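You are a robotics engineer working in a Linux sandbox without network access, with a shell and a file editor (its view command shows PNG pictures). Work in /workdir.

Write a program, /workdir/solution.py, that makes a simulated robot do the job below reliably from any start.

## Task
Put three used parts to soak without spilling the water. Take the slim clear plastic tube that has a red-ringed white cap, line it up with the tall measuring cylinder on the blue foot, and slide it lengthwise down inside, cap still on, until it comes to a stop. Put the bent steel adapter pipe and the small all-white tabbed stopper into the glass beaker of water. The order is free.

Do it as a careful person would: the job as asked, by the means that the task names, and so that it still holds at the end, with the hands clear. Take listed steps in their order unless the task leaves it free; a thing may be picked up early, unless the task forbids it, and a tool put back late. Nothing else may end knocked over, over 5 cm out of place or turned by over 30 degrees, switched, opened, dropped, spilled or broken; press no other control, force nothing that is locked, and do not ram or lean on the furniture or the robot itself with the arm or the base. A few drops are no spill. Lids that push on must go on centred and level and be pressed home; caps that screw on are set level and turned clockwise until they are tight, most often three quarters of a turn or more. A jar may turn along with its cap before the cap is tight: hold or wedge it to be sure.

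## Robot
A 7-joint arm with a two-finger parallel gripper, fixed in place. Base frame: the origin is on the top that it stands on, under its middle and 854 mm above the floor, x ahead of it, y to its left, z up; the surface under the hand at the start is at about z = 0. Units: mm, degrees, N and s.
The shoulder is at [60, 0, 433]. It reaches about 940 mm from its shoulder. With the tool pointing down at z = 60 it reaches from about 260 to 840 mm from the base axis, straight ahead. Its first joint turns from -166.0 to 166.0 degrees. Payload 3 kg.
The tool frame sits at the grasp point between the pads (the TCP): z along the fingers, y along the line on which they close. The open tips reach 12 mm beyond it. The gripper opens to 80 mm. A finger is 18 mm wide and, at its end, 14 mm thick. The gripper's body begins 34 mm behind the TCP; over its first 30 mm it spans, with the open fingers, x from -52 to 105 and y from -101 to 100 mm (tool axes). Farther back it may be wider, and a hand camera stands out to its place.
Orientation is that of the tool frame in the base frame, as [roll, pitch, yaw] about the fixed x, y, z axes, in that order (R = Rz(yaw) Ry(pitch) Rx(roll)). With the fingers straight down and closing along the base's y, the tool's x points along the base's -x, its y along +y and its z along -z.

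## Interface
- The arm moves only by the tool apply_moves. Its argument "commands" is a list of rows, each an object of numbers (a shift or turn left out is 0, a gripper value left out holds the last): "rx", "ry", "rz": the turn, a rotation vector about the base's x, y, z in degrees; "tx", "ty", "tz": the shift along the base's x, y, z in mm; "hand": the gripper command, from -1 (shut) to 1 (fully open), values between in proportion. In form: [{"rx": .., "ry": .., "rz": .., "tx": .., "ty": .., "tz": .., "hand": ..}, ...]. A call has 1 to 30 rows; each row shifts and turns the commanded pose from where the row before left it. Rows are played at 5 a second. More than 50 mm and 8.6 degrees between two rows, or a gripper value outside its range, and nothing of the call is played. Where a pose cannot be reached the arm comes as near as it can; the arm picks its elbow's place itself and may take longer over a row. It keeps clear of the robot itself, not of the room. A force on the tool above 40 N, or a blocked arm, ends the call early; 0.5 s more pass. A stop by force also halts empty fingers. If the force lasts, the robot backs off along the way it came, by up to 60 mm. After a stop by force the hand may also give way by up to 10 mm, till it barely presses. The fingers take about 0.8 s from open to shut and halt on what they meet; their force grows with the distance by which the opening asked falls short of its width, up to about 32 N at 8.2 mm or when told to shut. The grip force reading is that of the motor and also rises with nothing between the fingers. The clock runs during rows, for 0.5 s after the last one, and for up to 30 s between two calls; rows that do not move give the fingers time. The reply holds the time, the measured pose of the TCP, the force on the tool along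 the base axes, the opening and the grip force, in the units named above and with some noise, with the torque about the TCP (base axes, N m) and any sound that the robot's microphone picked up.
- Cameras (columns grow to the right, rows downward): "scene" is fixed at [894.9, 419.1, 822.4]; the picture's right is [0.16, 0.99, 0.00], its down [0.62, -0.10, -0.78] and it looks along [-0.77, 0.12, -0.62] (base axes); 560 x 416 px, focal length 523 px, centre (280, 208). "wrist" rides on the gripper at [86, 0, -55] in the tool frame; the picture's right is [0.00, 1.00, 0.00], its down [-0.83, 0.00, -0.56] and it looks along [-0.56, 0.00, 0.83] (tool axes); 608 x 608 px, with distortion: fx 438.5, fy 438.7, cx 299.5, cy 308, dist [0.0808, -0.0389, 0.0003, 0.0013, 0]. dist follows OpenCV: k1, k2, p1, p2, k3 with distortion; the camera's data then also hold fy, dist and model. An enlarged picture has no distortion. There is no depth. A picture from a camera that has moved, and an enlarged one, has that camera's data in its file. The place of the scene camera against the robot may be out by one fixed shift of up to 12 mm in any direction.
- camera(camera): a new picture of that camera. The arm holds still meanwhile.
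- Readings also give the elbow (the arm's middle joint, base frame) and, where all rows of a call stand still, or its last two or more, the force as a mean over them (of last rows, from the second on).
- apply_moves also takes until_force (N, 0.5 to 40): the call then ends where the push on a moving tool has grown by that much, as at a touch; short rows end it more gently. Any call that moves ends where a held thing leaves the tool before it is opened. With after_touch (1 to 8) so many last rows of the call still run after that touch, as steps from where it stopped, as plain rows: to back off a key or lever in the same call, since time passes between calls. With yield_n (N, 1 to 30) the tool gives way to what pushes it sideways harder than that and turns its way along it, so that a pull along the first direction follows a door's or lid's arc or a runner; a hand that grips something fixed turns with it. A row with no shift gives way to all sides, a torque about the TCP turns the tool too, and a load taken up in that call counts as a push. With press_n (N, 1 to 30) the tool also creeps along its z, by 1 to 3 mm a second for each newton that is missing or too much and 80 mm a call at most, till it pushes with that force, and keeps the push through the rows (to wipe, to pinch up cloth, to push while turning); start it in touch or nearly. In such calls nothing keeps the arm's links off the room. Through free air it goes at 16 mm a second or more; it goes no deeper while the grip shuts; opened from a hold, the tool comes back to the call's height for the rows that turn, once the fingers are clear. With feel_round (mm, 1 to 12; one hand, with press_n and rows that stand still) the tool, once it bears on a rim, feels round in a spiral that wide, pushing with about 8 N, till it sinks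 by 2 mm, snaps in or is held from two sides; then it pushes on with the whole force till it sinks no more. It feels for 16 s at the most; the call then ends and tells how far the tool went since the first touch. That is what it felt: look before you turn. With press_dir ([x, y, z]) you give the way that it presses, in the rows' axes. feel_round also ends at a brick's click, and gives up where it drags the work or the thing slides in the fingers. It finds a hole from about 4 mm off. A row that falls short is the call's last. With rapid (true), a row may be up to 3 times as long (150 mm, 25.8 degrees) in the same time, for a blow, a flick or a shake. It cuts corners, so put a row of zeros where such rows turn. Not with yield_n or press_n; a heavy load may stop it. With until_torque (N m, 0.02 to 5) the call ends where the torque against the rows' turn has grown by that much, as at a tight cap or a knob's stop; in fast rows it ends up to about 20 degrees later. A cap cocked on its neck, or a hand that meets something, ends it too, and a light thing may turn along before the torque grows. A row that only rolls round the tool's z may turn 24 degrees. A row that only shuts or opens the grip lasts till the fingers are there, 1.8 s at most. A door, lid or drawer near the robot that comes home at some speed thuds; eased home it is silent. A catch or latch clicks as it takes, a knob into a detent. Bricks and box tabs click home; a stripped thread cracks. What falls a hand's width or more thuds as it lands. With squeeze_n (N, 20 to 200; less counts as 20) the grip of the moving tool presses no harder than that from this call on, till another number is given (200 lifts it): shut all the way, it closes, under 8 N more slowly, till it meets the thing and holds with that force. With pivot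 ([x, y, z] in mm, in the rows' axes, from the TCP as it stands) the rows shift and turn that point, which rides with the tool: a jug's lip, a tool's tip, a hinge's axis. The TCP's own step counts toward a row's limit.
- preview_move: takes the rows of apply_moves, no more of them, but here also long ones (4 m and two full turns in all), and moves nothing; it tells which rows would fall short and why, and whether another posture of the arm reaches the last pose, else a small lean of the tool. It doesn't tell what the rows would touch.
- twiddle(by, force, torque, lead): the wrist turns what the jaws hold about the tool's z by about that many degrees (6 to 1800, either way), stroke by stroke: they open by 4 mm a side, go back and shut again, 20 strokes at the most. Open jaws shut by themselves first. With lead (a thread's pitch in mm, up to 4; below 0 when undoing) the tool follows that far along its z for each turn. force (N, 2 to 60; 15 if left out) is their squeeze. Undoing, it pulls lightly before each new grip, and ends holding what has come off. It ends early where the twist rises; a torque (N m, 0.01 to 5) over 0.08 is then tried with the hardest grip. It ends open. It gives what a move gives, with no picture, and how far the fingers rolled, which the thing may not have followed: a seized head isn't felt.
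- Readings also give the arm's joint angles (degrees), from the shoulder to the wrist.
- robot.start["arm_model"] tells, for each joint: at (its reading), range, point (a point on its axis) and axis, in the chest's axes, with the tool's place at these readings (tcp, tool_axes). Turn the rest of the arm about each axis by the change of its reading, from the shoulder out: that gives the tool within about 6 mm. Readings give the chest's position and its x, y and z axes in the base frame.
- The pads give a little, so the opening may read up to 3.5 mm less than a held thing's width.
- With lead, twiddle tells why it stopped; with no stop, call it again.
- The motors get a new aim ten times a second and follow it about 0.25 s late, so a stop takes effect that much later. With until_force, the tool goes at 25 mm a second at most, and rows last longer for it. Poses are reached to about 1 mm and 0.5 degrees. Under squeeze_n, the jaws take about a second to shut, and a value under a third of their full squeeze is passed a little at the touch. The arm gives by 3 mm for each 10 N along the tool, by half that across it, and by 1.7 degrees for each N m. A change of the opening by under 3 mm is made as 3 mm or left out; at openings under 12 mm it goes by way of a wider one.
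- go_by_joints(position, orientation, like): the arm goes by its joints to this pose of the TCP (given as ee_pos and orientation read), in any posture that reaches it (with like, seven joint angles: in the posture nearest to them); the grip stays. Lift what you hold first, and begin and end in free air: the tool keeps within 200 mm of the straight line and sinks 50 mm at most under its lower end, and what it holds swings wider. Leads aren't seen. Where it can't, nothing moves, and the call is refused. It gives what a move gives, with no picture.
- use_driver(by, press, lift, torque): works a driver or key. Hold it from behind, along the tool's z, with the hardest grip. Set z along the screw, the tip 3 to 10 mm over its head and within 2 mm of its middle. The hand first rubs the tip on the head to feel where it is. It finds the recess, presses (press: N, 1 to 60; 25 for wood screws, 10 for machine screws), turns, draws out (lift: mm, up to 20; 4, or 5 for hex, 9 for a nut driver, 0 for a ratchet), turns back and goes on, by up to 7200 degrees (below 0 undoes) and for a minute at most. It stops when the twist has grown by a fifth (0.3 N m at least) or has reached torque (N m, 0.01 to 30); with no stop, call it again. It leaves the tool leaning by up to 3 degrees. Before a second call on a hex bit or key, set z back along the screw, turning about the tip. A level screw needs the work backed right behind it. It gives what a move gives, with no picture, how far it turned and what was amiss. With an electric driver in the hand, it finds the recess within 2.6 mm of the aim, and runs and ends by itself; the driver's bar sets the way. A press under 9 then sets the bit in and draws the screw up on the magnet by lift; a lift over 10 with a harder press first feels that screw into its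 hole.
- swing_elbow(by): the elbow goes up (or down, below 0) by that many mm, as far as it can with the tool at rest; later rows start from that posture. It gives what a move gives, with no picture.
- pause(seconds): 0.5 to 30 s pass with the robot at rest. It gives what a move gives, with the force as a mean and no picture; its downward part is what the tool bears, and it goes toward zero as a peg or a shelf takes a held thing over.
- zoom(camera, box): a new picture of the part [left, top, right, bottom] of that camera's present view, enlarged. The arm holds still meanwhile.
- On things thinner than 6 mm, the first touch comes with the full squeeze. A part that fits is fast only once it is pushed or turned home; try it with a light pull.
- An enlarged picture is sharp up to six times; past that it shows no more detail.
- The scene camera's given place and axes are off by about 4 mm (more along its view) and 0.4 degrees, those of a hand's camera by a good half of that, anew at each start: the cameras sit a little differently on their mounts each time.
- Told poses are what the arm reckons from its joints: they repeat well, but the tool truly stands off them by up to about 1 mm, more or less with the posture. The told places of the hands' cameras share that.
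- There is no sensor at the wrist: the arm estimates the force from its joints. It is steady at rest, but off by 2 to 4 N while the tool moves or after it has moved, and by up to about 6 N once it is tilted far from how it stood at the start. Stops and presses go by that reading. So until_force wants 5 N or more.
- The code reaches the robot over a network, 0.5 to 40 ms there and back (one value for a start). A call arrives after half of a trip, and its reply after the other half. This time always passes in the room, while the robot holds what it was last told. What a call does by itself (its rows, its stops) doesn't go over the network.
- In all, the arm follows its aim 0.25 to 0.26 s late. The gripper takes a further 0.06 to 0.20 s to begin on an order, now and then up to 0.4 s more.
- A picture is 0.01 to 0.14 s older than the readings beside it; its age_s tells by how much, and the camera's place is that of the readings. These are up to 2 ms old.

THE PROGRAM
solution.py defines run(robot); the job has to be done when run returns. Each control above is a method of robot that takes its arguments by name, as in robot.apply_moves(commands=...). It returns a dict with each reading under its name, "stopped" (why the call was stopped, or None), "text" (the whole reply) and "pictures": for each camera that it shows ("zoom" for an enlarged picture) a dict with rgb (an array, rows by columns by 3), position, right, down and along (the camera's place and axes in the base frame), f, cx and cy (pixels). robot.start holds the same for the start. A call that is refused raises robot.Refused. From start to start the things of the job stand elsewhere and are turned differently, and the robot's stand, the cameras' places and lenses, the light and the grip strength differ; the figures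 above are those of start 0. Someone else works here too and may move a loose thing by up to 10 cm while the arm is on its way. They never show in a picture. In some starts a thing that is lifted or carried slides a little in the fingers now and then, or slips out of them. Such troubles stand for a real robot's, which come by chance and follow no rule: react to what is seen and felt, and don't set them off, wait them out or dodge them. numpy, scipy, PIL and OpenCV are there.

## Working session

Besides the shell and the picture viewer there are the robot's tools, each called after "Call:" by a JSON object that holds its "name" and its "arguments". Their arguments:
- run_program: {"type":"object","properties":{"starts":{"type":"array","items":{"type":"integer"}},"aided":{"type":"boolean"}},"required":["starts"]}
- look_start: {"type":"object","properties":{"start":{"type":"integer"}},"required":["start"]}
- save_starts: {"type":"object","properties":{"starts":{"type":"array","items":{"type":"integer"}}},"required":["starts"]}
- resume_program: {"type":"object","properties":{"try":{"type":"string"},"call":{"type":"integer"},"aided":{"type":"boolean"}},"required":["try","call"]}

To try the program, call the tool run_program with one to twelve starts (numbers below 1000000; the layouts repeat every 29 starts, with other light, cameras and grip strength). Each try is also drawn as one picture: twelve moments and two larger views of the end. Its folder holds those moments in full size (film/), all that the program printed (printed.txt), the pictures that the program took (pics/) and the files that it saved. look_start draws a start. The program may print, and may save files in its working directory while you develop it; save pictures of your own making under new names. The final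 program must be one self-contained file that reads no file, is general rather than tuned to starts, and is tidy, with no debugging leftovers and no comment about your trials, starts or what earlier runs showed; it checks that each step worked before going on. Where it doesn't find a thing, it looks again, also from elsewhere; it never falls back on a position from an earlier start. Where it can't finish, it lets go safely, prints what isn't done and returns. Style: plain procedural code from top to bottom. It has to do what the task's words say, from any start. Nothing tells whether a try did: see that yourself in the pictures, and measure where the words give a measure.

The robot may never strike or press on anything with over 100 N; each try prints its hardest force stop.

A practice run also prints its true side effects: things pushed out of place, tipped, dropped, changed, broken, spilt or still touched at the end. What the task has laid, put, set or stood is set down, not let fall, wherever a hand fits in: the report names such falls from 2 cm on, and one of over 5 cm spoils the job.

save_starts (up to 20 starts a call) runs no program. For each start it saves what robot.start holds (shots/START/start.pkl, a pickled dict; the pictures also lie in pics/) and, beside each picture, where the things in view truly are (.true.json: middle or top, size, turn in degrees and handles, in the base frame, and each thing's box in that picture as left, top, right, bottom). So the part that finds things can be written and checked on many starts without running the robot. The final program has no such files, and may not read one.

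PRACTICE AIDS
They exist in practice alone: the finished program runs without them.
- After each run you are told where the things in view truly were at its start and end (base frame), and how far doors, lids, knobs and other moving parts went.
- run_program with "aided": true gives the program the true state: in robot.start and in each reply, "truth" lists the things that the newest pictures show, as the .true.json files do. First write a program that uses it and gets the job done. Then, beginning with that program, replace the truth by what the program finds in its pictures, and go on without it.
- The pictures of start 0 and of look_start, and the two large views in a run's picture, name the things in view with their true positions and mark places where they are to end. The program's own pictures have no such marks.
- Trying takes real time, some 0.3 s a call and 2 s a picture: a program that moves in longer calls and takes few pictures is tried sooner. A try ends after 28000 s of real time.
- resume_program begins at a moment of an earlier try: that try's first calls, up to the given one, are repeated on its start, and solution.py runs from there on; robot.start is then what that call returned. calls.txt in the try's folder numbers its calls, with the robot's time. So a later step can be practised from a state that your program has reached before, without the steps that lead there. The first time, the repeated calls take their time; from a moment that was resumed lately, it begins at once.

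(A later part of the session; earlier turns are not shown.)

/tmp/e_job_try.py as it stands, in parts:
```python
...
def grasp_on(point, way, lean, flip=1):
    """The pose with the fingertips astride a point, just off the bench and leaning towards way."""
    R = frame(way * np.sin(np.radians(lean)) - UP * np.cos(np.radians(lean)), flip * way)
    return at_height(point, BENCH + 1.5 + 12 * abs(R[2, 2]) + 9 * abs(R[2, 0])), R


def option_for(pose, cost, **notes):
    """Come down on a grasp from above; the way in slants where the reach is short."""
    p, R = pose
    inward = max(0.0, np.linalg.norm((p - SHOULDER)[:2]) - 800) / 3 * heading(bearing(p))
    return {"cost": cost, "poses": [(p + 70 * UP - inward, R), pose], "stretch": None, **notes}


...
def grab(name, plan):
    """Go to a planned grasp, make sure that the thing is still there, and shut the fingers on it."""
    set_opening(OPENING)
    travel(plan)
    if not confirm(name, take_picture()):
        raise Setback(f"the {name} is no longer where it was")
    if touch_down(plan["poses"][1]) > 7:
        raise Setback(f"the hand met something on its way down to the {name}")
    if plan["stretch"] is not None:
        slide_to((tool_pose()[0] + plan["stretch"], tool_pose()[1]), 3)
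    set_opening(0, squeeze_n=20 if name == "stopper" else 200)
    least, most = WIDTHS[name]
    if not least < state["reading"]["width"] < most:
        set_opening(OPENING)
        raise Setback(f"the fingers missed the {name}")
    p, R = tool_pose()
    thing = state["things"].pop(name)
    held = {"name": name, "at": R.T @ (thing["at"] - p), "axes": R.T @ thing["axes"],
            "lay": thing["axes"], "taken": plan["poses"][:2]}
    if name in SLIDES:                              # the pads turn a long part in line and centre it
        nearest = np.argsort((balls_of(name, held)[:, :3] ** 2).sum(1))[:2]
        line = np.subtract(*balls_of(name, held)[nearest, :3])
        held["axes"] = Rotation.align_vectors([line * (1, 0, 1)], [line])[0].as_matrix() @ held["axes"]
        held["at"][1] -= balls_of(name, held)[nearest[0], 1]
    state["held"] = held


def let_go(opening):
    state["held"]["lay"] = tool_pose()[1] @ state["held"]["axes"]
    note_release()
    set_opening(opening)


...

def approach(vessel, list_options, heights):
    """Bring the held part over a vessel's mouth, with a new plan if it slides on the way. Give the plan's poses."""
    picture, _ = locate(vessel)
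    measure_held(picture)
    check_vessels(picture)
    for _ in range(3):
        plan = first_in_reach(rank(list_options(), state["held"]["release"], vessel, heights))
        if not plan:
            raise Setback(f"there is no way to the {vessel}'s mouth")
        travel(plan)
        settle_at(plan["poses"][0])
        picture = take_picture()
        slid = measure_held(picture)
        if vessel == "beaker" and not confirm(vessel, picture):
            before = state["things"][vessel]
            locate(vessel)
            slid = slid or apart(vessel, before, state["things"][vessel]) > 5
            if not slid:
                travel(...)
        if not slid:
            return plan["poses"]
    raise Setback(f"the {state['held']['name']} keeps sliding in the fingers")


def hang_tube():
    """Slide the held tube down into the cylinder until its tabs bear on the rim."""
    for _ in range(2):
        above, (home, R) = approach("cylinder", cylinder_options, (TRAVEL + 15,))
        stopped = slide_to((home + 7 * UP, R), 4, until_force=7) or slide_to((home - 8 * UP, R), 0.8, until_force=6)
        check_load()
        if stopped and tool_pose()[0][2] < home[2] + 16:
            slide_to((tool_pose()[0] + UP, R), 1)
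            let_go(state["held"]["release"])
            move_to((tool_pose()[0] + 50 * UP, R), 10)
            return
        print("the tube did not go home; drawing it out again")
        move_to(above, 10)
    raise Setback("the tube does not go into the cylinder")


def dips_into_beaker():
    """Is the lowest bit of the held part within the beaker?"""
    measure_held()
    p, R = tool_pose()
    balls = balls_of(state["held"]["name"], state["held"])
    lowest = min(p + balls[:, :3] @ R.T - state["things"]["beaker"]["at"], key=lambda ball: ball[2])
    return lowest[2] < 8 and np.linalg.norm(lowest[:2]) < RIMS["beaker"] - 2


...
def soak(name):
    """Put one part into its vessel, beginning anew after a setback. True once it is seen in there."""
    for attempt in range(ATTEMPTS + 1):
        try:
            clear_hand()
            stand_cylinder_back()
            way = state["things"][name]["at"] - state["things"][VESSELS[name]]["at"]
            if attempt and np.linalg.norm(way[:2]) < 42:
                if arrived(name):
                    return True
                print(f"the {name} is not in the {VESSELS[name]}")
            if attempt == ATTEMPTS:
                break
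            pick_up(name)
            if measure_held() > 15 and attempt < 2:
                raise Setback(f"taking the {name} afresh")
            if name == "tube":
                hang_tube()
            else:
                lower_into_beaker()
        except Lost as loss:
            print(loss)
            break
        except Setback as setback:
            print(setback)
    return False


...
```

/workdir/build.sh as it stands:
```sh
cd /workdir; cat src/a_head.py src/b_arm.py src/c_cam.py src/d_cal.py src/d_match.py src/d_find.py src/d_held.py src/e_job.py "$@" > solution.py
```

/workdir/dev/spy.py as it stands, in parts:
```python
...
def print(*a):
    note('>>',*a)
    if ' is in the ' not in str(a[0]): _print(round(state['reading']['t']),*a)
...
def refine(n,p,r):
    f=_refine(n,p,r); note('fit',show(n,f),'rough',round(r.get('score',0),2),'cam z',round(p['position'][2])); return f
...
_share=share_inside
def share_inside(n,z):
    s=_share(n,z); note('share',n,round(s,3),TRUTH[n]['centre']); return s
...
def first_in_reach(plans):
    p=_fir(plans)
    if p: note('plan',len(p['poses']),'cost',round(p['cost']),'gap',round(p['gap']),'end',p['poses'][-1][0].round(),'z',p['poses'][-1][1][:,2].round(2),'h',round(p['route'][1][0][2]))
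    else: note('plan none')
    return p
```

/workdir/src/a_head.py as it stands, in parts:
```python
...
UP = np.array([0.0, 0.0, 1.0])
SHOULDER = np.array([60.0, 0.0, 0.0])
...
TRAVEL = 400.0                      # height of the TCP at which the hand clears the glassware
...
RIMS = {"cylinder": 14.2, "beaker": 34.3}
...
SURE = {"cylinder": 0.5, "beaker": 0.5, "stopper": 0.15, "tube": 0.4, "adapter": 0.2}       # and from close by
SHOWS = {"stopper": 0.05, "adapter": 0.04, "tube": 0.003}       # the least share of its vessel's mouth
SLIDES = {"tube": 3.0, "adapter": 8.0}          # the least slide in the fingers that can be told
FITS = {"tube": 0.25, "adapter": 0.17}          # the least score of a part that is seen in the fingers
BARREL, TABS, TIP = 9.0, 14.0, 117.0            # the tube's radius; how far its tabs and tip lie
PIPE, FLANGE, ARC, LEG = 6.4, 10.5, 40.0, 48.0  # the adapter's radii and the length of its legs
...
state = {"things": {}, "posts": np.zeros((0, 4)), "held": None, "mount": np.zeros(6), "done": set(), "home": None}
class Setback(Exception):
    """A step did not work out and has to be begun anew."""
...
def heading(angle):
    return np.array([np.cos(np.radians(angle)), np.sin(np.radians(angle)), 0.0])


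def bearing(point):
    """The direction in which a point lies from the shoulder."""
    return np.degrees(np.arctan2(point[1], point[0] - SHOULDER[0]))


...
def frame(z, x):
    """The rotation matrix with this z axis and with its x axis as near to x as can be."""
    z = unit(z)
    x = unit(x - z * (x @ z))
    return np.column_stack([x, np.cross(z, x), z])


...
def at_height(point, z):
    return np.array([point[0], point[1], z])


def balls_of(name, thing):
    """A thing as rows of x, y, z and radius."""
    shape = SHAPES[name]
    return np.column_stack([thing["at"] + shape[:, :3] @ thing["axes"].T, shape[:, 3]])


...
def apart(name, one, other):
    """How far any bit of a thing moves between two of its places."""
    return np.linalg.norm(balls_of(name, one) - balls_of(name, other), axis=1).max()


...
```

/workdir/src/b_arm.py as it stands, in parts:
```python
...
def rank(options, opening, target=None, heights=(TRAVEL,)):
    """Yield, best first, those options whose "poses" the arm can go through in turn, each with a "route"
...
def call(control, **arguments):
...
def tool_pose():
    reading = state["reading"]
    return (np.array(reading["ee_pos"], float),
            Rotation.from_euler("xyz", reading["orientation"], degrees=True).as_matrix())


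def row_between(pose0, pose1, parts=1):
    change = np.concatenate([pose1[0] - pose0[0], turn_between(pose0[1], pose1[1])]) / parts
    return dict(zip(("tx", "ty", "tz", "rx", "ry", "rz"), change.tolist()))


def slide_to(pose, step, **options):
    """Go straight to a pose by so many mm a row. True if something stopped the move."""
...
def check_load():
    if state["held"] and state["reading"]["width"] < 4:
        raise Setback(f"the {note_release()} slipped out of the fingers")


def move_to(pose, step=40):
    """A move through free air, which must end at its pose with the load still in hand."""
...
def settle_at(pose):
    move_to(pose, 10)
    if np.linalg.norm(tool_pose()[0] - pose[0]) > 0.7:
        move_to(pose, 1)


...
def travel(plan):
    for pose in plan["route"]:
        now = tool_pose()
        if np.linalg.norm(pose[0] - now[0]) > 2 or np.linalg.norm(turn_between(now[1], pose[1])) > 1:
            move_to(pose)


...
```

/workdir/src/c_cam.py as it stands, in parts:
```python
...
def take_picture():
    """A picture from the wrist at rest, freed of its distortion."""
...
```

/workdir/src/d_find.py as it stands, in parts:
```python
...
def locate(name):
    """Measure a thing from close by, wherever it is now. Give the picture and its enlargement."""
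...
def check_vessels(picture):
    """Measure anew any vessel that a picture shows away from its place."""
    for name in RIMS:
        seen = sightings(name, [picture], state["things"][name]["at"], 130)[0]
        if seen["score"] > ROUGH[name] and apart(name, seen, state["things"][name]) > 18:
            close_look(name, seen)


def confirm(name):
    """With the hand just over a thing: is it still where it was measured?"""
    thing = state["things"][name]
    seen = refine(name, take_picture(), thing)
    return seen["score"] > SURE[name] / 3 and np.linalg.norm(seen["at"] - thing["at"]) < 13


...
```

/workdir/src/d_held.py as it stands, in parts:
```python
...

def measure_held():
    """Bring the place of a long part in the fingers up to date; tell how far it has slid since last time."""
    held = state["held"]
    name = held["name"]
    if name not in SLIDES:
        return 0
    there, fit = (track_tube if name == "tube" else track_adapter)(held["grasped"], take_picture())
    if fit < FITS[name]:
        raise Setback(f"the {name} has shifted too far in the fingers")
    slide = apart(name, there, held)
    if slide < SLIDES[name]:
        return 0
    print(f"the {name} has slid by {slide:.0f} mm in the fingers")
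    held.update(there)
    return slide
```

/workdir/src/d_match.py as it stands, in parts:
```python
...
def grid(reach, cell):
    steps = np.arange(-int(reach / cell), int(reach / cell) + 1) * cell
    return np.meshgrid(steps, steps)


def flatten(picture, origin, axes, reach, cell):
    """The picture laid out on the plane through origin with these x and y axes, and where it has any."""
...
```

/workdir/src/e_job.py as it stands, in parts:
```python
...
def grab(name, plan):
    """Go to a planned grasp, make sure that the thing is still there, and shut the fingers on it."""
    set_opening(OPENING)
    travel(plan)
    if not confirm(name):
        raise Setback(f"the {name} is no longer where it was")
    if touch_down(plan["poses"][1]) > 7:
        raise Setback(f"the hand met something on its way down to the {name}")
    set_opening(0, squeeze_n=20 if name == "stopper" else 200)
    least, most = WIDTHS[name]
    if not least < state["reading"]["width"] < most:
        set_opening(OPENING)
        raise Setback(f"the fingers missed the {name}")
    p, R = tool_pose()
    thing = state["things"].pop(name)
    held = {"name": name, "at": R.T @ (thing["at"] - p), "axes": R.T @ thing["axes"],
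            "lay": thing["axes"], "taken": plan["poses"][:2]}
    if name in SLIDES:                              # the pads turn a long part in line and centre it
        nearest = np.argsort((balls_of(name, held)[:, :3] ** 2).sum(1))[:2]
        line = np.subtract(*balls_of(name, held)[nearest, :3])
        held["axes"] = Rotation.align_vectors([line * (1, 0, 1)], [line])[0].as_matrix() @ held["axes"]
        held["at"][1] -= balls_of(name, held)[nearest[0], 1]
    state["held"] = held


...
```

```bash
cd /workdir; cp -r src old/src_$(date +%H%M); cp /tmp/e_job_try.py src/e_job.py
python - <<'EOF'
import re
p='src/e_job.py'; s=open(p).read()
a=s.index('def approach('); b=s.index('def dips_into_beaker')
s=s[:a]+'''def approach(vessel, list_options, heights):
    """Bring the held part over a vessel's mouth and give the plan's poses. There is a new plan if the
    part slides on the way, and a new look if the beaker is not seen under it."""
    looks, in_place = [], False
    for _ in range(4):
        if not in_place:
            picture, _ = locate(vessel)
            measure_held(picture)
            check_vessels(picture)
            looks.append(state["things"][vessel])
        plan = first_in_reach(rank(list_options(), state["held"]["release"], vessel, heights))
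        if not plan:
            raise Setback(f"there is no way to the {vessel}'s mouth")
        travel(plan)
        settle_at(plan["poses"][0])
        picture = take_picture()
        unmoved = len(looks) > 1 and apart(vessel, *looks[-2:]) < 5
        in_place = vessel == "cylinder" or unmoved or beaker_shows(picture)
        if not measure_held(picture) and in_place:
            return plan["poses"]
    raise Setback(f"the {state['held']['name']} cannot be lined up with the {vessel}")


def hang_tube():
    """Slide the held tube down into the cylinder until its tabs bear on the rim.
    Where it catches on the way in, it is tried a little to each side."""
    for _ in range(2):
        (above, R), (home, _) = approach("cylinder", cylinder_options, (TRAVEL + 15,))
        for nudge in NUDGES:
            shift = frame(UP, R[:, 2]) @ nudge
            settle_at((above + shift, R))
            stopped = (slide_to((home + shift / 2 + 7 * UP, R), 4, until_force=7)
                       or slide_to((home + shift / 2 - 8 * UP, R), 0.8, until_force=6))
            check_load()
            if stopped and tool_pose()[0][2] < home[2] + 16:
                slide_to((tool_pose()[0] + UP, R), 1)
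                let_go(state["held"]["release"])
                move_to((tool_pose()[0] + 50 * UP, R), 10)
                return
            print("the tube did not go home; drawing it out again")
            move_to((at_height(tool_pose()[0], above[2]), R), 10)
            if not stopped or measure_held(take_picture()):
                break
    raise Setback("the tube does not go into the cylinder")


'''+s[b:]
s=s.replace('''    measure_held()
    p, R = tool_pose()
    balls = balls_of(state["held"]["name"], state["held"])''','''    measure_held(take_picture())
    p, R = tool_pose()
    balls = balls_of(state["held"]["name"], state["held"])''')
s=s.replace('if measure_held() > 15 and','if measure_held(take_picture()) > 15 and')
s=s.replace('if not confirm(name, take_picture()):','if not confirm(name):')
open(p,'w').write(s)

p='src/d_held.py'; s=open(p).read()
s=s.replace('def measure_held():','def measure_held(picture):').replace('(held["grasped"], take_picture())','(held["grasped"], picture)')
open(p,'w').write(s)

p='src/d_find.py'; s=open(p).read()
s=s.replace('''def share_inside(''','''def beaker_shows(picture):
    """With the hand over the beaker: does as much of its rim as is in view lie where it was measured?"""
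    beaker = state["things"]["beaker"]
    _, seen = flatten(picture, beaker["at"], np.eye(3), 36, 1.0)
    share = seen[np.abs(np.hypot(*grid(36, 1.0)) - RIMS["beaker"]) < 1].mean()
    return refine("beaker", picture, beaker)["score"] > 0.6 * SURE["beaker"] * share ** 2 - 0.02


def share_inside(''')
open(p,'w').write(s)

p='src/a_head.py'; s=open(p).read()
s=s.replace('SLIDES = {"tube": 3.0, "adapter": 8.0}          #','SLIDES = {"tube": 4.0, "adapter": 12.0}         #')
s=s.replace('''BARREL, TABS, TIP =''','''NUDGES = [(0, 0, 0), (4, 0, 0), (-4, 0, 0), (0, 3.5, 0), (0, -3.5, 0)]      # of the tube over the cylinder
BARREL, TABS, TIP =''')
open(p,'w').write(s)
EOF
grep -n "measure_held\|confirm(" src/*; bash build.sh dev/spy.py; python -c "import solution"; sed -n 1,90p src/e_job.py
```

```text
src/d_find.py:147:def confirm(name):
src/d_held.py:83:def measure_held(picture):
src/e_job.py:73:    if not confirm(name):
src/e_job.py:273:            measure_held(picture)
src/e_job.py:284:        if not measure_held(picture) and in_place:
src/e_job.py:307:            if not stopped or measure_held(take_picture()):
src/e_job.py:314:    measure_held(take_picture())
src/e_job.py:362:            if measure_held(take_picture()) > 15 and attempt < 2:
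# ---------------------------------------------------------------- picking up

def grasp_on(point, way, lean, flip=1):
    """The pose with the fingertips astride a point, just off the bench and leaning towards way."""
    R = frame(way * np.sin(np.radians(lean)) - UP * np.cos(np.radians(lean)), flip * way)
    return at_height(point, BENCH + 1.5 + 12 * abs(R[2, 2]) + 9 * abs(R[2, 0])), R


def option_for(pose, cost, **notes):
    """Come down on a grasp from above; the way in slants where the reach is short."""
    p, R = pose
    inward = max(0.0, np.linalg.norm((p - SHOULDER)[:2]) - 800) / 3 * heading(bearing(p))
    return {"cost": cost, "poses": [(p + 70 * UP - inward, R), pose], "stretch": None, **notes}


def working_grasps(name, thing):
    """Grasps from which a part can go into its vessel: the long parts are taken by one end."""
    at, axes = thing["at"], thing["axes"]
    if name == "stopper":                           # held level, its thin rim can wedge in the pads' grooves
        return [option_for(grasp_on(at - heading(side) * 5 * np.sin(np.radians(lean)), heading(side), lean),
                           2 * abs(abs(lean) - 32), release=25)
                for side, lean in product(bearing(at) + np.arange(0, 360, 15), (32, 39, 24, 14, -12))]
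    if name == "tube":
        ends = [(at + (TABS - 4.5) * axes[:, 0], axes[:, 0], 0, 34, True)]
    else:
        ends = [(at + (LEG - 11) * axes[:, 0], -axes[:, 0], 0, 19, False),
                (at + (LEG - 20) * axes @ BEND, -axes @ BEND, 15, 28, False)]
    options = []
    for (point, way, cost, release, by_front), lean in product(ends, (30, 15, 0) if name == "tube" else (40, 25, 12, 0)):
        way = unit(way * (1, 1, 0))
        front = 12 * np.sin(np.radians(lean)) + 9 * np.cos(np.radians(lean)) if by_front else 0
        options.append(option_for(grasp_on(point - front * way, way, lean), cost + (30 - lean) / 2, release=release))
    return options


def shifting_grasps(name, thing):
    """Any grasps that will do to move a thing a little way over the bench."""
    at, axes = thing["at"], thing["axes"]
    if name == "cylinder":
        return [option_for((at - 24 * UP, grasp_on(at, heading(side), lean, flip)[1]), lean / 5)
                for side, lean, flip in product(bearing(at) + np.arange(0, 360, 30), (0, 30), (1, -1))]
    if name == "stopper":                           # far out, the hand comes down short of it and then stretches
        way = heading(bearing(at))
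        return working_grasps(name, thing) + [
            option_for(grasp_on(at - short * way, way, 38), 3 * short, stretch=(short - 3) * way)
            for short in range(8, 25, 4)]
    if name == "tube":
        holds = [(axes[:, 0], along) for along in (35, 55, 75, 90)]
    else:
        holds = [(axes[:, 0], along) for along in (14, 25, 36)] + [(axes @ BEND, along) for along in (14, 26)]
    return [option_for(grasp_on(at + along * way, unit(way * (1, 1, 0)), lean, flip),
                       abs(lean) / 3 + np.linalg.norm(at + along * way - middle_of(name, thing)) / 5)
            for (way, along), lean, flip in product(holds, (-38, -25, -12, 0, 12, 25, 38), (1, -1))]


def touch_down(pose):
    """Lower the hand to a pose, or to just above what it meets before that; tell by how much it fell short."""
    p, R = pose
    if np.linalg.norm(tool_pose()[0] - p) > 40:
        settle_at((p + 32 * unit(tool_pose()[0] - p), R))
    stopped = slide_to(pose, 3, until_force=7)
    check_load()
    short = tool_pose()[0][2] - p[2]
    if stopped or short > 1.2:
        slide_to((tool_pose()[0] + 2.5 * UP, R), 2)
    return short


def grab(name, plan):
    """Go to a planned grasp, make sure that the thing is still there, and shut the fingers on it."""
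    set_opening(OPENING)
    travel(plan)
    if not confirm(name):
        raise Setback(f"the {name} is no longer where it was")
    if touch_down(plan["poses"][1]) > 7:
        raise Setback(f"the hand met something on its way down to the {name}")
    if plan["stretch"] is not None:
        slide_to((tool_pose()[0] + plan["stretch"], tool_pose()[1]), 3)
    set_opening(0, squeeze_n=20 if name == "stopper" else 200)
    least, most = WIDTHS[name]
    if not least < state["reading"]["width"] < most:
        set_opening(OPENING)
        raise Setback(f"the fingers missed the {name}")
    p, R = tool_pose()
    thing = state["things"].pop(name)
    held = {"name": name, "at": R.T @ (thing["at"] - p), "axes": R.T @ thing["axes"],
            "lay": thing["axes"], "taken": plan["poses"][:2]}
    if name in SLIDES:                              # the pads turn a long part in line and centre it
        nearest = np.argsort((balls_of(name, held)[:, :3] ** 2).sum(1))[:2]
        line = np.subtract(*balls_of(name, held)[nearest, :3])
```

Call:
{"name": "run_program", "arguments": {"starts": [17,15,22], "aided": true}}

```text
start 17: the program ran to its end; ended at 394 s after 279 calls; force stops 1, the hardest at 40 N; side effects: none; picture: runs/030_start17/film.png
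truly, at the start (base frame, mm): plastic reservoir tube middle [610.0, 142.0, 9.0], turned 180.0 degrees; measuring cylinder middle [715.0, 203.0, 121.0], turned -91.0 degrees; white tabbed stopper middle [793.0, 443.0, 6.0], turned -140.0 degrees; lab beaker middle [283.0, 373.0, 44.0], turned 19.0 degrees; bent steel adapter middle [302.0, 255.0, 5.0], turned 180.0 degrees
truly, at the end (base frame, mm): plastic reservoir tube middle [713.0, 202.0, 196.0], turned -165.0 degrees; measuring cylinder middle [715.0, 203.0, 121.0], turned -91.0 degrees; lab beaker middle [283.0, 373.0, 44.0], turned 19.0 degrees; bent steel adapter middle [286.0, 373.0, 42.0], turned -14.0 degrees; red-ringed cap middle [713.0, 202.0, 255.0], turned -165.0 degrees; front carton flap middle [740.0, -47.0, 314.0], turned to 104.0 degrees (shut 0.0, open 180.0); tall carton middle [740.0, -80.0, 150.0], turned 180.0 degrees
truly, parts that move: front carton flap turns from 0 (shut) to 180 (open) degrees: 104 at the start, 104 to 104 on the way, 104 at the end; back carton flap turns from 0 (shut) to 180 (open) degrees: 104 at the start, 104 to 104 on the way, 104 at the end; valve knob turns from 0 (shut) to 180 (open) degrees: -0 at the start, -0 to -0 on the way, -0 at the end
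65 moving the stopper to where it can be taken properly
84 stop [782.1, 435.9, 11.7] [1.4, 0.1, 0.3] 43.9 stopped in row 11: the force on the tool passed its limit at
168 moving the adapter to where it can be taken properly
274 moving the tube to where it can be taken properly

start 15: the program ran to its end; ended at 351 s after 271 calls; force stops 0; side effects: none; picture: runs/030_start15/film.png
truly, at the start (base frame, mm): plastic reservoir tube middle [331.0, 461.0, 9.0], turned -135.0 degrees; measuring cylinder middle [283.0, 759.0, 121.0], turned 131.0 degrees; white tabbed stopper middle [236.0, 726.0, 6.0], turned -30.0 degrees; lab beaker middle [118.0, 661.0, 44.0], turned -171.0 degrees; bent steel adapter middle [33.0, 324.0, 5.0], turned -135.0 degrees; front carton flap middle [556.0, 420.0, 314.0], turned to 104.0 degrees (shut 0.0, open 180.0); back carton flap middle [603.0, 372.0, 314.0], turned to 104.0 degrees (shut 0.0, open 180.0)
truly, at the end (base frame, mm): plastic reservoir tube middle [285.0, 758.0, 196.0], turned -165.0 degrees; measuring cylinder middle [283.0, 759.0, 121.0], turned 131.0 degrees; white tabbed stopper middle [99.0, 671.0, 31.0], turned 54.0 degrees; lab beaker middle [118.0, 661.0, 44.0], turned -171.0 degrees; bent steel adapter middle [118.0, 661.0, 42.0], turned -50.0 degrees; red-ringed cap middle [285.0, 758.0, 255.0], turned -165.0 degrees
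truly, parts that move: front carton flap turns from 0 (shut) to 180 (open) degrees: 104 at the start, 104 to 104 on the way, 104 at the end; back carton flap turns from 0 (shut) to 180 (open) degrees: 104 at the start, 104 to 104 on the way, 104 at the end
71 standing the cylinder aside to get at the stopper
98 moving the stopper to where it can be taken properly
247 SLID adapter [23. 18. 29.] [22. 17. 31.] z 195.7 w 11.3

start 22: the program ran to its end; ended at 255 s after 198 calls; force stops 0; side effects: none; picture: runs/030_start22/film.png
truly, at the start (base frame, mm): plastic reservoir tube middle [366.0, 497.0, 9.0], turned -135.0 degrees; measuring cylinder middle [368.0, 817.0, 121.0], turned -5.0 degrees; white tabbed stopper middle [239.0, 822.0, 6.0], turned 138.0 degrees; lab beaker middle [-6.0, 533.0, 44.0], turned 3.0 degrees; bent steel adapter middle [68.0, 359.0, 5.0], turned -135.0 degrees
truly, at the end (base frame, mm): plastic reservoir tube middle [368.0, 817.0, 196.0], turned -165.0 degrees; measuring cylinder middle [368.0, 817.0, 121.0], turned -5.0 degrees; lab beaker middle [-6.0, 533.0, 44.0], turned 2.0 degrees; bent steel adapter middle [-6.0, 537.0, 42.0], turned 33.0 degrees; red-ringed cap middle [368.0, 817.0, 255.0], turned -165.0 degrees; front carton flap middle [591.0, 455.0, 314.0], turned to 104.0 degrees (shut 0.0, open 180.0)
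truly, parts that move: front carton flap turns from 0 (shut) to 180 (open) degrees: 104 at the start, 104 to 104 on the way, 104 at the end; back carton flap turns from 0 (shut) to 180 (open) degrees: 104 at the start, 104 to 104 on the way, 104 at the end; valve knob turns from 0 (shut) to 180 (open) degrees: -0 at the start, -0 to -0 on the way, -0 at the end
```

```bash
cd /workdir; cut -c1-170 runs/030_start17/notes.txt | head -60; grep -h "share\|is in the" runs/030_start22/notes.txt runs/030_start17/notes.txt; grep -h "fit beaker" runs/030_*/notes.txt
```

```text
0 plan 1 cost 3 gap 60 end [556.  79. 563.] z [-0.07 -0.49 -0.87] h 539
6 plan 1 cost 3 gap 60 end [520. 205. 563.] z [-0.32  0.38 -0.87] h 563
14 plan 1 cost 4 gap 60 end [348. 412. 563.] z [ 0.31 -0.39 -0.87] h 563
22 plan 1 cost 3 gap 60 end [232. 473. 563.] z [-0.5   0.03 -0.87] h 563
29 plan 1 cost 14 gap 20 end [-37. 493. 563.] z [ 0.49 -0.05 -0.87] h 563
41 chart ['cylinder 0.73 [ 1. -1.]', 'beaker 0.35 [ 1. -1.]', 'stopper 0.97 [3. 1.]', 'adapter 0.40 [-1.4  0.5]', 'tube 0.33 [ 2. -3.]'] 136 [ 0.08  1.8  -1.06 -0.01 -0.1
58 plan 1 cost 132 gap -1 end [756. 453. 357.] z [ 0.55 -0.14 -0.83] h 460
65 fit stopper 0.96 [-0.2 -1.3] rough 1.22 cam z 450
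65 plan none
65 plan 5 cost 120 gap 19 end [743. 436.  12.] z [ 0.53  0.32 -0.79] h 400
65 >> moving the stopper to where it can be taken properly
78 fit stopper 0.95 [-0.8 -1.6] rough 0.96 cam z 178
84 >> stop [782.1, 435.9, 11.7] [1.4, 0.1, 0.3] 43.9 stopped in row 11: the force on the tool passed its limit at
96 plan 1 cost 59 gap 60 end [711. 449. 357.] z [ 0.55 -0.12 -0.83] h 348
102 fit stopper 0.97 [-0.3 -0.6] rough 1.3 cam z 449
102 plan 2 cost 4 gap 36 end [747. 440.  12.] z [ 0.45  0.29 -0.85] h 400
111 fit stopper 0.98 [-0.9 -0.9] rough 0.97 cam z 173
120 plan 1 cost 43 gap 37 end [335. 377. 192.] z [-0.34  0.52 -0.78] h 181
137 fit beaker 1.38 [2.2 0.2] rough 1.26 cam z 280
137 plan 2 cost 75 gap 60 end [285. 373.  89.] z [ 0.  0. -1.] h 181
144 fit beaker 0.35 [0.4 0.5] rough 1.38 cam z 181
155 plan 1 cost 58 gap 60 end [321. 352. 357.] z [-0.48  0.29 -0.83] h 378
161 fit beaker 1.54 [2.2 0.2] rough 0.65 cam z 449
161 share stopper 0.104 [286.0, 376.0, 31.0]
161 >> the stopper is in the beaker
164 plan 1 cost 57 gap 60 end [340. 227. 357.] z [-0.4   0.39 -0.83] h 378
168 fit adapter 0.46 [-1.4  1. ] rough 0.63 cam z 449
168 plan none
168 plan 5 cost 70 gap 17 end [423. 259.  10.] z [ 0.  0. -1.] h 400
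168 >> moving the adapter to where it can be taken properly
184 fit adapter 0.28 [-3.4  2.5] rough 0.46 cam z 133
191 MOVED adapter [302.0, 255.0, 5.0] 180.0 -> [304.0, 252.0, 5.0] -170.0 92 apply_moves tool [318.3, 266.5, 10.0]
202 plan 1 cost 58 gap 60 end [416. 296. 357.] z [-0.09 -0.56 -0.83] h 348
208 fit adapter 0.45 [-1.6  1.1] rough 0.62 cam z 449
208 plan 2 cost -2 gap 33 end [434. 279.  12.] z [-0.34 -0.55 -0.77] h 400
216 fit adapter 0.34 [-1.6  1.6] rough 0.45 cam z 179
226 track adapter 0.46 slide 7.3
226 plan 1 cost 38 gap 59 end [234. 368. 192.] z [ 0.34 -0.52 -0.78] h 181
234 fit beaker 1.37 [0.7 0.7] rough 1.19 cam z 280
234 track adapter 0.4 slide 5.3
234 plan 2 cost 27 gap 60 end [284. 371. 105.] z [-0.56  0.32 -0.77] h 194
243 fit beaker 0.46 [ 3.7 -0.5] rough 1.37 cam z 193
243 track adapter 0.44 slide 7.3
250 track adapter 0.32 slide 1.4
258 plan 1 cost 62 gap 60 end [304. 409. 357.] z [-0.29 -0.48 -0.83] h 378
265 fit beaker 1.54 [1.9 0.7] rough 0.57 cam z 450
265 share adapter 0.127 [286.0, 373.0, 42.0]
265 >> the adapter is in the beaker
267 plan 1 cost 65 gap 30 end [646. 131. 357.] z [-0.49  0.28 -0.83] h 420
274 fit tube 1.08 [ 1.  -0.5] rough 0.81 cam z 449
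274 plan none
274 plan 5 cost 71 gap 27 end [548.  75.  10.] z [ 0.  0. -1.] h 400
274 >> moving the tube to where it can be taken properly
289 fit tube 1.06 [ 0. 11.] rough 1.08 cam z 134
295 stop [611.5, 116.6, 12.6] [-0.2, 0.4, 1.6] 43.9 stopped in row 12: the force on the tool changed by as much 
306 stop [549.2, 76.0, 14.6] [0.4, -0.1, 1.7] 17.0 stopped in row 8: the force on the tool changed by as much a
308 MOVED tube [532.0, 94.0, 12.0] -140.0 -> [532.0, 94.0, 9.0] -140.0 89 apply_moves tool [548.3, 75.1, 16.8]
310 plan 1 cost 61 gap 30 end [559.  82. 357.] z [-0.48  0.3  -0.83] h 348
319 fit tube 1.33 [ 0.3 -0.3] rough 0.88 cam z 450
319 plan 2 cost 19 gap 21 end [488. 147.  12.] z [ 0.32 -0.38 -0.87] h 400
112 share stopper 0.105 [-5.0, 535.0, 31.0]
112 >> the stopper is in the beaker
177 share adapter 0.142 [-6.0, 537.0, 42.0]
177 >> the adapter is in the beaker
253 share tube 0.048 [368.0, 817.0, 196.0]
253 >> the tube is in the cylinder
161 share stopper 0.104 [286.0, 376.0, 31.0]
161 >> the stopper is in the beaker
265 share adapter 0.127 [286.0, 373.0, 42.0]
265 >> the adapter is in the beaker
392 share tube 0.028 [713.0, 202.0, 196.0]
392 >> the tube is in the cylinder
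182 fit beaker 1.26 [-2.  -0.5] rough 1.19 cam z 279
190 fit beaker 0.36 [-0.5 -1.4] rough 1.26 cam z 182
205 fit beaker 1.55 [-2.6 -1.1] rough 0.62 cam z 449
240 fit beaker 1.31 [-2.3 -0.9] rough 1.18 cam z 280
249 fit beaker 0.53 [-0.2 -3.6] rough 1.31 cam z 192
271 fit beaker 1.56 [-2.  -0.9] rough 0.63 cam z 450
137 fit beaker 1.38 [2.2 0.2] rough 1.26 cam z 280
144 fit beaker 0.35 [0.4 0.5] rough 1.38 cam z 181
161 fit beaker 1.54 [2.2 0.2] rough 0.65 cam z 449
234 fit beaker 1.37 [0.7 0.7] rough 1.19 cam z 280
243 fit beaker 0.46 [ 3.7 -0.5] rough 1.37 cam z 193
265 fit beaker 1.54 [1.9 0.7] rough 0.57 cam z 450
91 fit beaker 1.16 [ 1.7 -1. ] rough 0.97 cam z 281
98 fit beaker 0.52 [ 2.6 -0.4] rough 1.16 cam z 182
112 fit beaker 1.49 [ 1.4 -0.7] rough 0.46 cam z 450
145 fit beaker 1.21 [ 1.4 -0.7] rough 0.99 cam z 281
154 fit beaker 0.02 [ 1.4 -0.7] rough 1.21 cam z 148
177 fit beaker 1.49 [ 1.4 -1. ] rough 0.47 cam z 450
```

View /workdir/runs/030_start17/film.png

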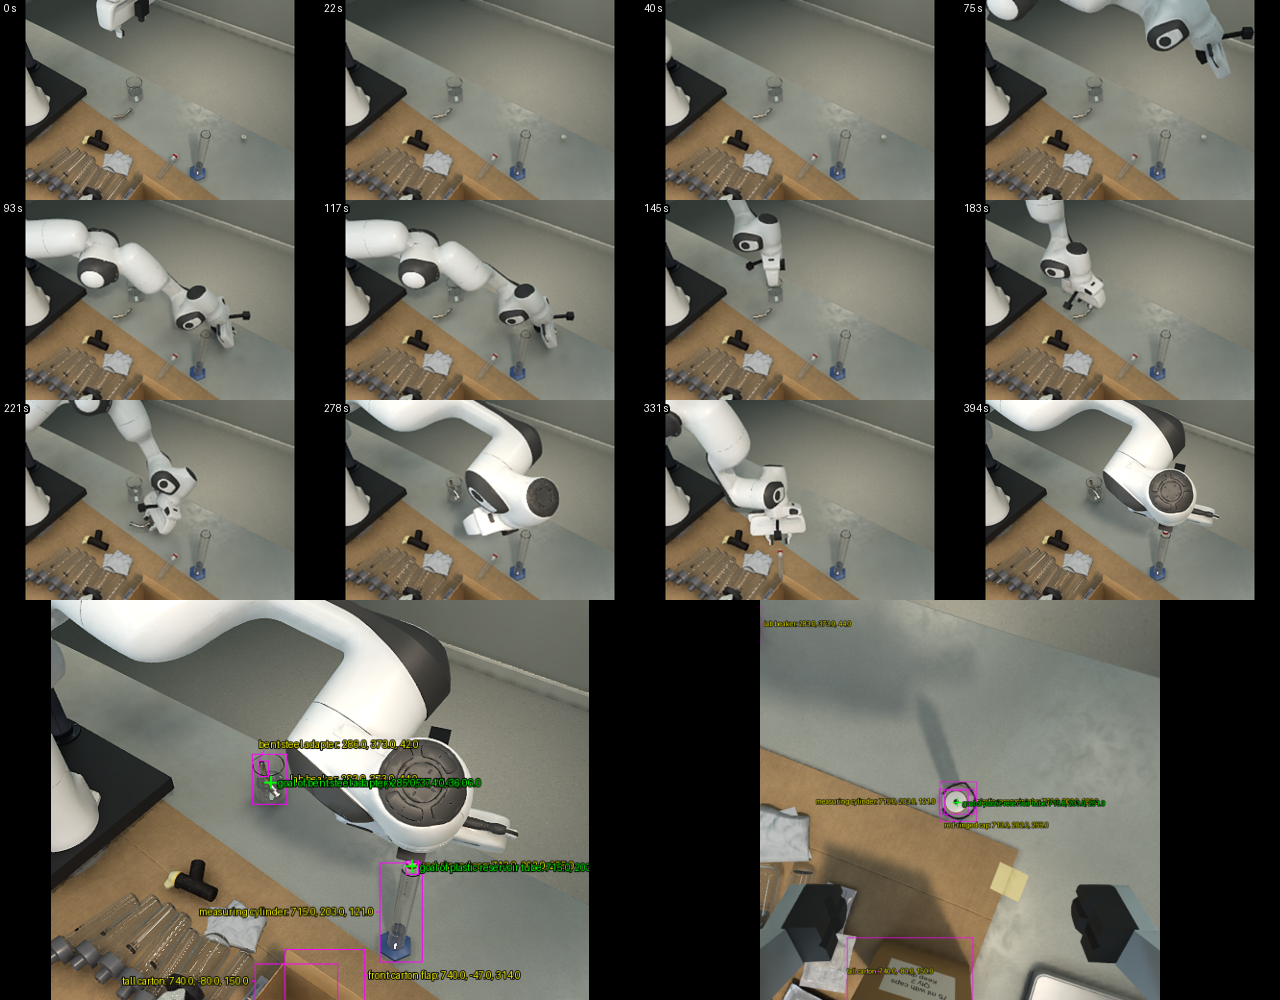

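```bash
cd /workdir; awk 'NR>=44 && NR<=62' runs/030_start17/calls.txt | cut -c1-330; ls runs/030_start17 runs/030_start17/film
```

```text
44 61.6 s apply_moves
45 64.3 s apply_moves
46 65.3 s pause
47 65.4 s camera
48 65.4 s zoom
49 69.5 s preview_move
50 71.2 s apply_moves
51 72.2 s apply_moves
52 73.7 s apply_moves
53 75.0 s apply_moves
54 77.1 s apply_moves
55 78.1 s pause
56 78.2 s camera
57 79.6 s apply_moves
58 80.5 s apply_moves
59 83.5 s apply_moves
60 84.5 s apply_moves
61 85.4 s apply_moves
62 87.7 s apply_moves
runs/030_start17:
calls.txt
film
film.png
notes.txt
pics
printed.txt
solution.py

runs/030_start17/film:
00_0s.png
01_22s.png
02_40s.png
03_75s.png
04_93s.png
05_117s.png
06_145s.png
07_183s.png
08_221s.png
09_278s.png
10_331s.png
11_394s.png
```

```bash
cd /workdir; cat dev/x3.py | head -40; cat > dev/x4.py <<'EOF'


def run(robot):
    state["robot"], state["reading"] = robot, robot.start
    p, R = tool_pose()
    print(p, state["reading"]["joint angles"])
    at=np.array([792.8,441.7,8]); way=heading(bearing(at))
    for short in (12,):
        o=option_for(grasp_on(at - short * way, way, 38), 0)
        print(o["poses"][1][0], np.linalg.norm((o["poses"][1][0]-SHOULDER)[:2]))
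        goal=o["poses"][1]
    for k in range(11):
        now=tool_pose()
        r=call("apply_moves",commands=[row_between(now,goal,11-k)],until_force=7)
        print(r["ee_pos"],r["ft_force"],r["joint angles"],r["stopped"])
    for k in range(3):
        r=call("apply_moves",commands=[dict(tx=3*way[0],ty=3*way[1])])
        print(r["ee_pos"],r["ft_force"],r["joint angles"],r["stopped"])
EOF
bash build.sh dev/x4.py
```

```text
def run(robot):
    state["robot"], state["reading"] = robot, robot.start
    call('pause',seconds=.5); print(state['reading']['joint angles'])
    b=34.5; w=heading(b)
    for lean in (26,32,38,44):
        p,R=grasp_on(SHOULDER+790*w,w,lean); p[2]+=1
        slide_to((p+30*UP,R),20); slide_to((p,R),10); out=f'{lean}: '
        for r in (830,836,840,844,848,854,865):
            q=at_height(SHOULDER+r*w,p[2]); pv='s' if 'fall short' in call('preview_move',commands=[row_between(tool_pose(),(q,R))])['text'] else ''
            slide_to((q,R),5); P,RR=tool_pose()
            out+=f" {r}{pv}>{np.linalg.norm((P-SHOULDER)[:2]):.1f},z{P[2]-p[2]:.1f},l{np.degrees(np.arccos(-RR[2,2])):.1f}"
        print(out,state['reading']['joint angles'],state['reading']['ft_force'])
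        slide_to((p+30*UP,R),20)
```

Call:
{"name": "resume_program", "arguments": {"try": "030_start17", "call": 58}}

```text
start 17: the program ran to its end; ended at 91 s after 14 calls; force stops 0; side effects: none; picture: runs/031_start17/film.png
truly, at the start (base frame, mm): plastic reservoir tube middle [610.0, 142.0, 9.0], turned 180.0 degrees; measuring cylinder middle [715.0, 203.0, 121.0], turned -91.0 degrees; white tabbed stopper middle [793.0, 443.0, 6.0], turned -140.0 degrees; lab beaker middle [283.0, 373.0, 44.0], turned 19.0 degrees; bent steel adapter middle [302.0, 255.0, 5.0], turned 180.0 degrees
truly, at the end (base frame, mm): plastic reservoir tube middle [610.0, 142.0, 9.0], turned 180.0 degrees; measuring cylinder middle [715.0, 203.0, 121.0], turned -91.0 degrees; white tabbed stopper middle [793.0, 443.0, 6.0], turned -140.0 degrees; lab beaker middle [283.0, 373.0, 44.0], turned 19.0 degrees; bent steel adapter middle [302.0, 255.0, 5.0], turned 180.0 degrees; red-ringed cap middle [611.0, 201.0, 9.0], turned 180.0 degrees
truly, parts that move: front carton flap turns from 0 (shut) to 180 (open) degrees: 104 at the start, 104 to 104 on the way, 104 at the end
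[777.1 432.7  44.2] [28.8, 84.1, 2.7, 53.7, -9.4, 4.5, -173.7]
[782.52260458 435.50523259  12.49708232] 843.6253444119102
[777.3, 433.0, 40.8] [0.7, 1.0, 0.9] [28.8, 85.0, 2.8, 52.7, -9.4, 4.6, -173.7] None
[778.0, 433.4, 38.4] [1.3, 1.8, 2.6] [28.7, 85.8, 2.9, 51.4, -9.4, 5.1, -173.8] None
[778.1, 433.4, 34.7] [0.3, 1.2, 2.7] [28.7, 86.7, 3.0, 50.2, -9.5, 5.4, -173.9] None
[779.1, 433.9, 32.7] [1.8, -0.6, 0.8] [28.7, 87.8, 3.2, 48.6, -9.5, 6.0, -174.0] None
[779.3, 434.3, 29.8] [0.8, 0.6, 1.5] [28.7, 88.6, 3.3, 47.5, -9.5, 6.2, -174.1] None
[780.3, 434.7, 27.0] [1.3, 0.4, 1.0] [28.7, 89.9, 3.5, 45.4, -9.5, 7.0, -174.4] None
[780.3, 434.6, 23.4] [0.0, 0.7, 1.6] [29.1, 90.9, 2.9, 44.0, -9.5, 7.4, -174.0] None
[780.5, 435.0, 21.1] [1.0, 1.1, 1.6] [29.1, 91.9, 3.0, 42.4, -9.5, 8.0, -174.1] None
[781.4, 435.5, 18.2] [-1.6, 0.5, 0.7] [29.1, 93.7, 3.2, 39.7, -9.4, 8.4, -174.4] None
[781.8, 435.2, 15.4] [0.2, 0.5, 1.4] [28.8, 94.9, 4.1, 37.7, -9.4, 9.7, -175.3] None
[782.4, 435.6, 12.7] [0.2, 0.9, 1.6] [29.0, 97.5, 4.5, 33.2, -9.1, 11.6, -175.9] None
[783.7, 436.1, 13.1] [-0.4, 0.5, 1.1] [31.1, 98.5, 0.0, 31.2, 0.5, 12.4, -180.4] None
[783.9, 436.1, 13.4] [-0.4, 0.4, 1.1] [31.1, 98.5, -0.1, 31.3, 0.5, 12.4, -180.3] None
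[783.9, 436.1, 13.4] [-0.3, 0.4, 1.1] [31.1, 98.5, -0.1, 31.3, 0.5, 12.4, -180.3] None
```

```bash
cd /workdir; python - <<'EOF'
p='src/e_job.py'; s=open(p).read()
s=s.replace("for short in range(8, 25, 4)]","for short in (16, 20, 24)]")
s=s.replace('''slide_to((tool_pose()[0] + plan["stretch"], tool_pose()[1]), 3)''','''slide_to((tool_pose()[0] + plan["stretch"], tool_pose()[1]), 1, until_force=10)''')
open(p,'w').write(s)
EOF
bash build.sh dev/spy.py; python -c "import solution"
```

```text
(no output)
```

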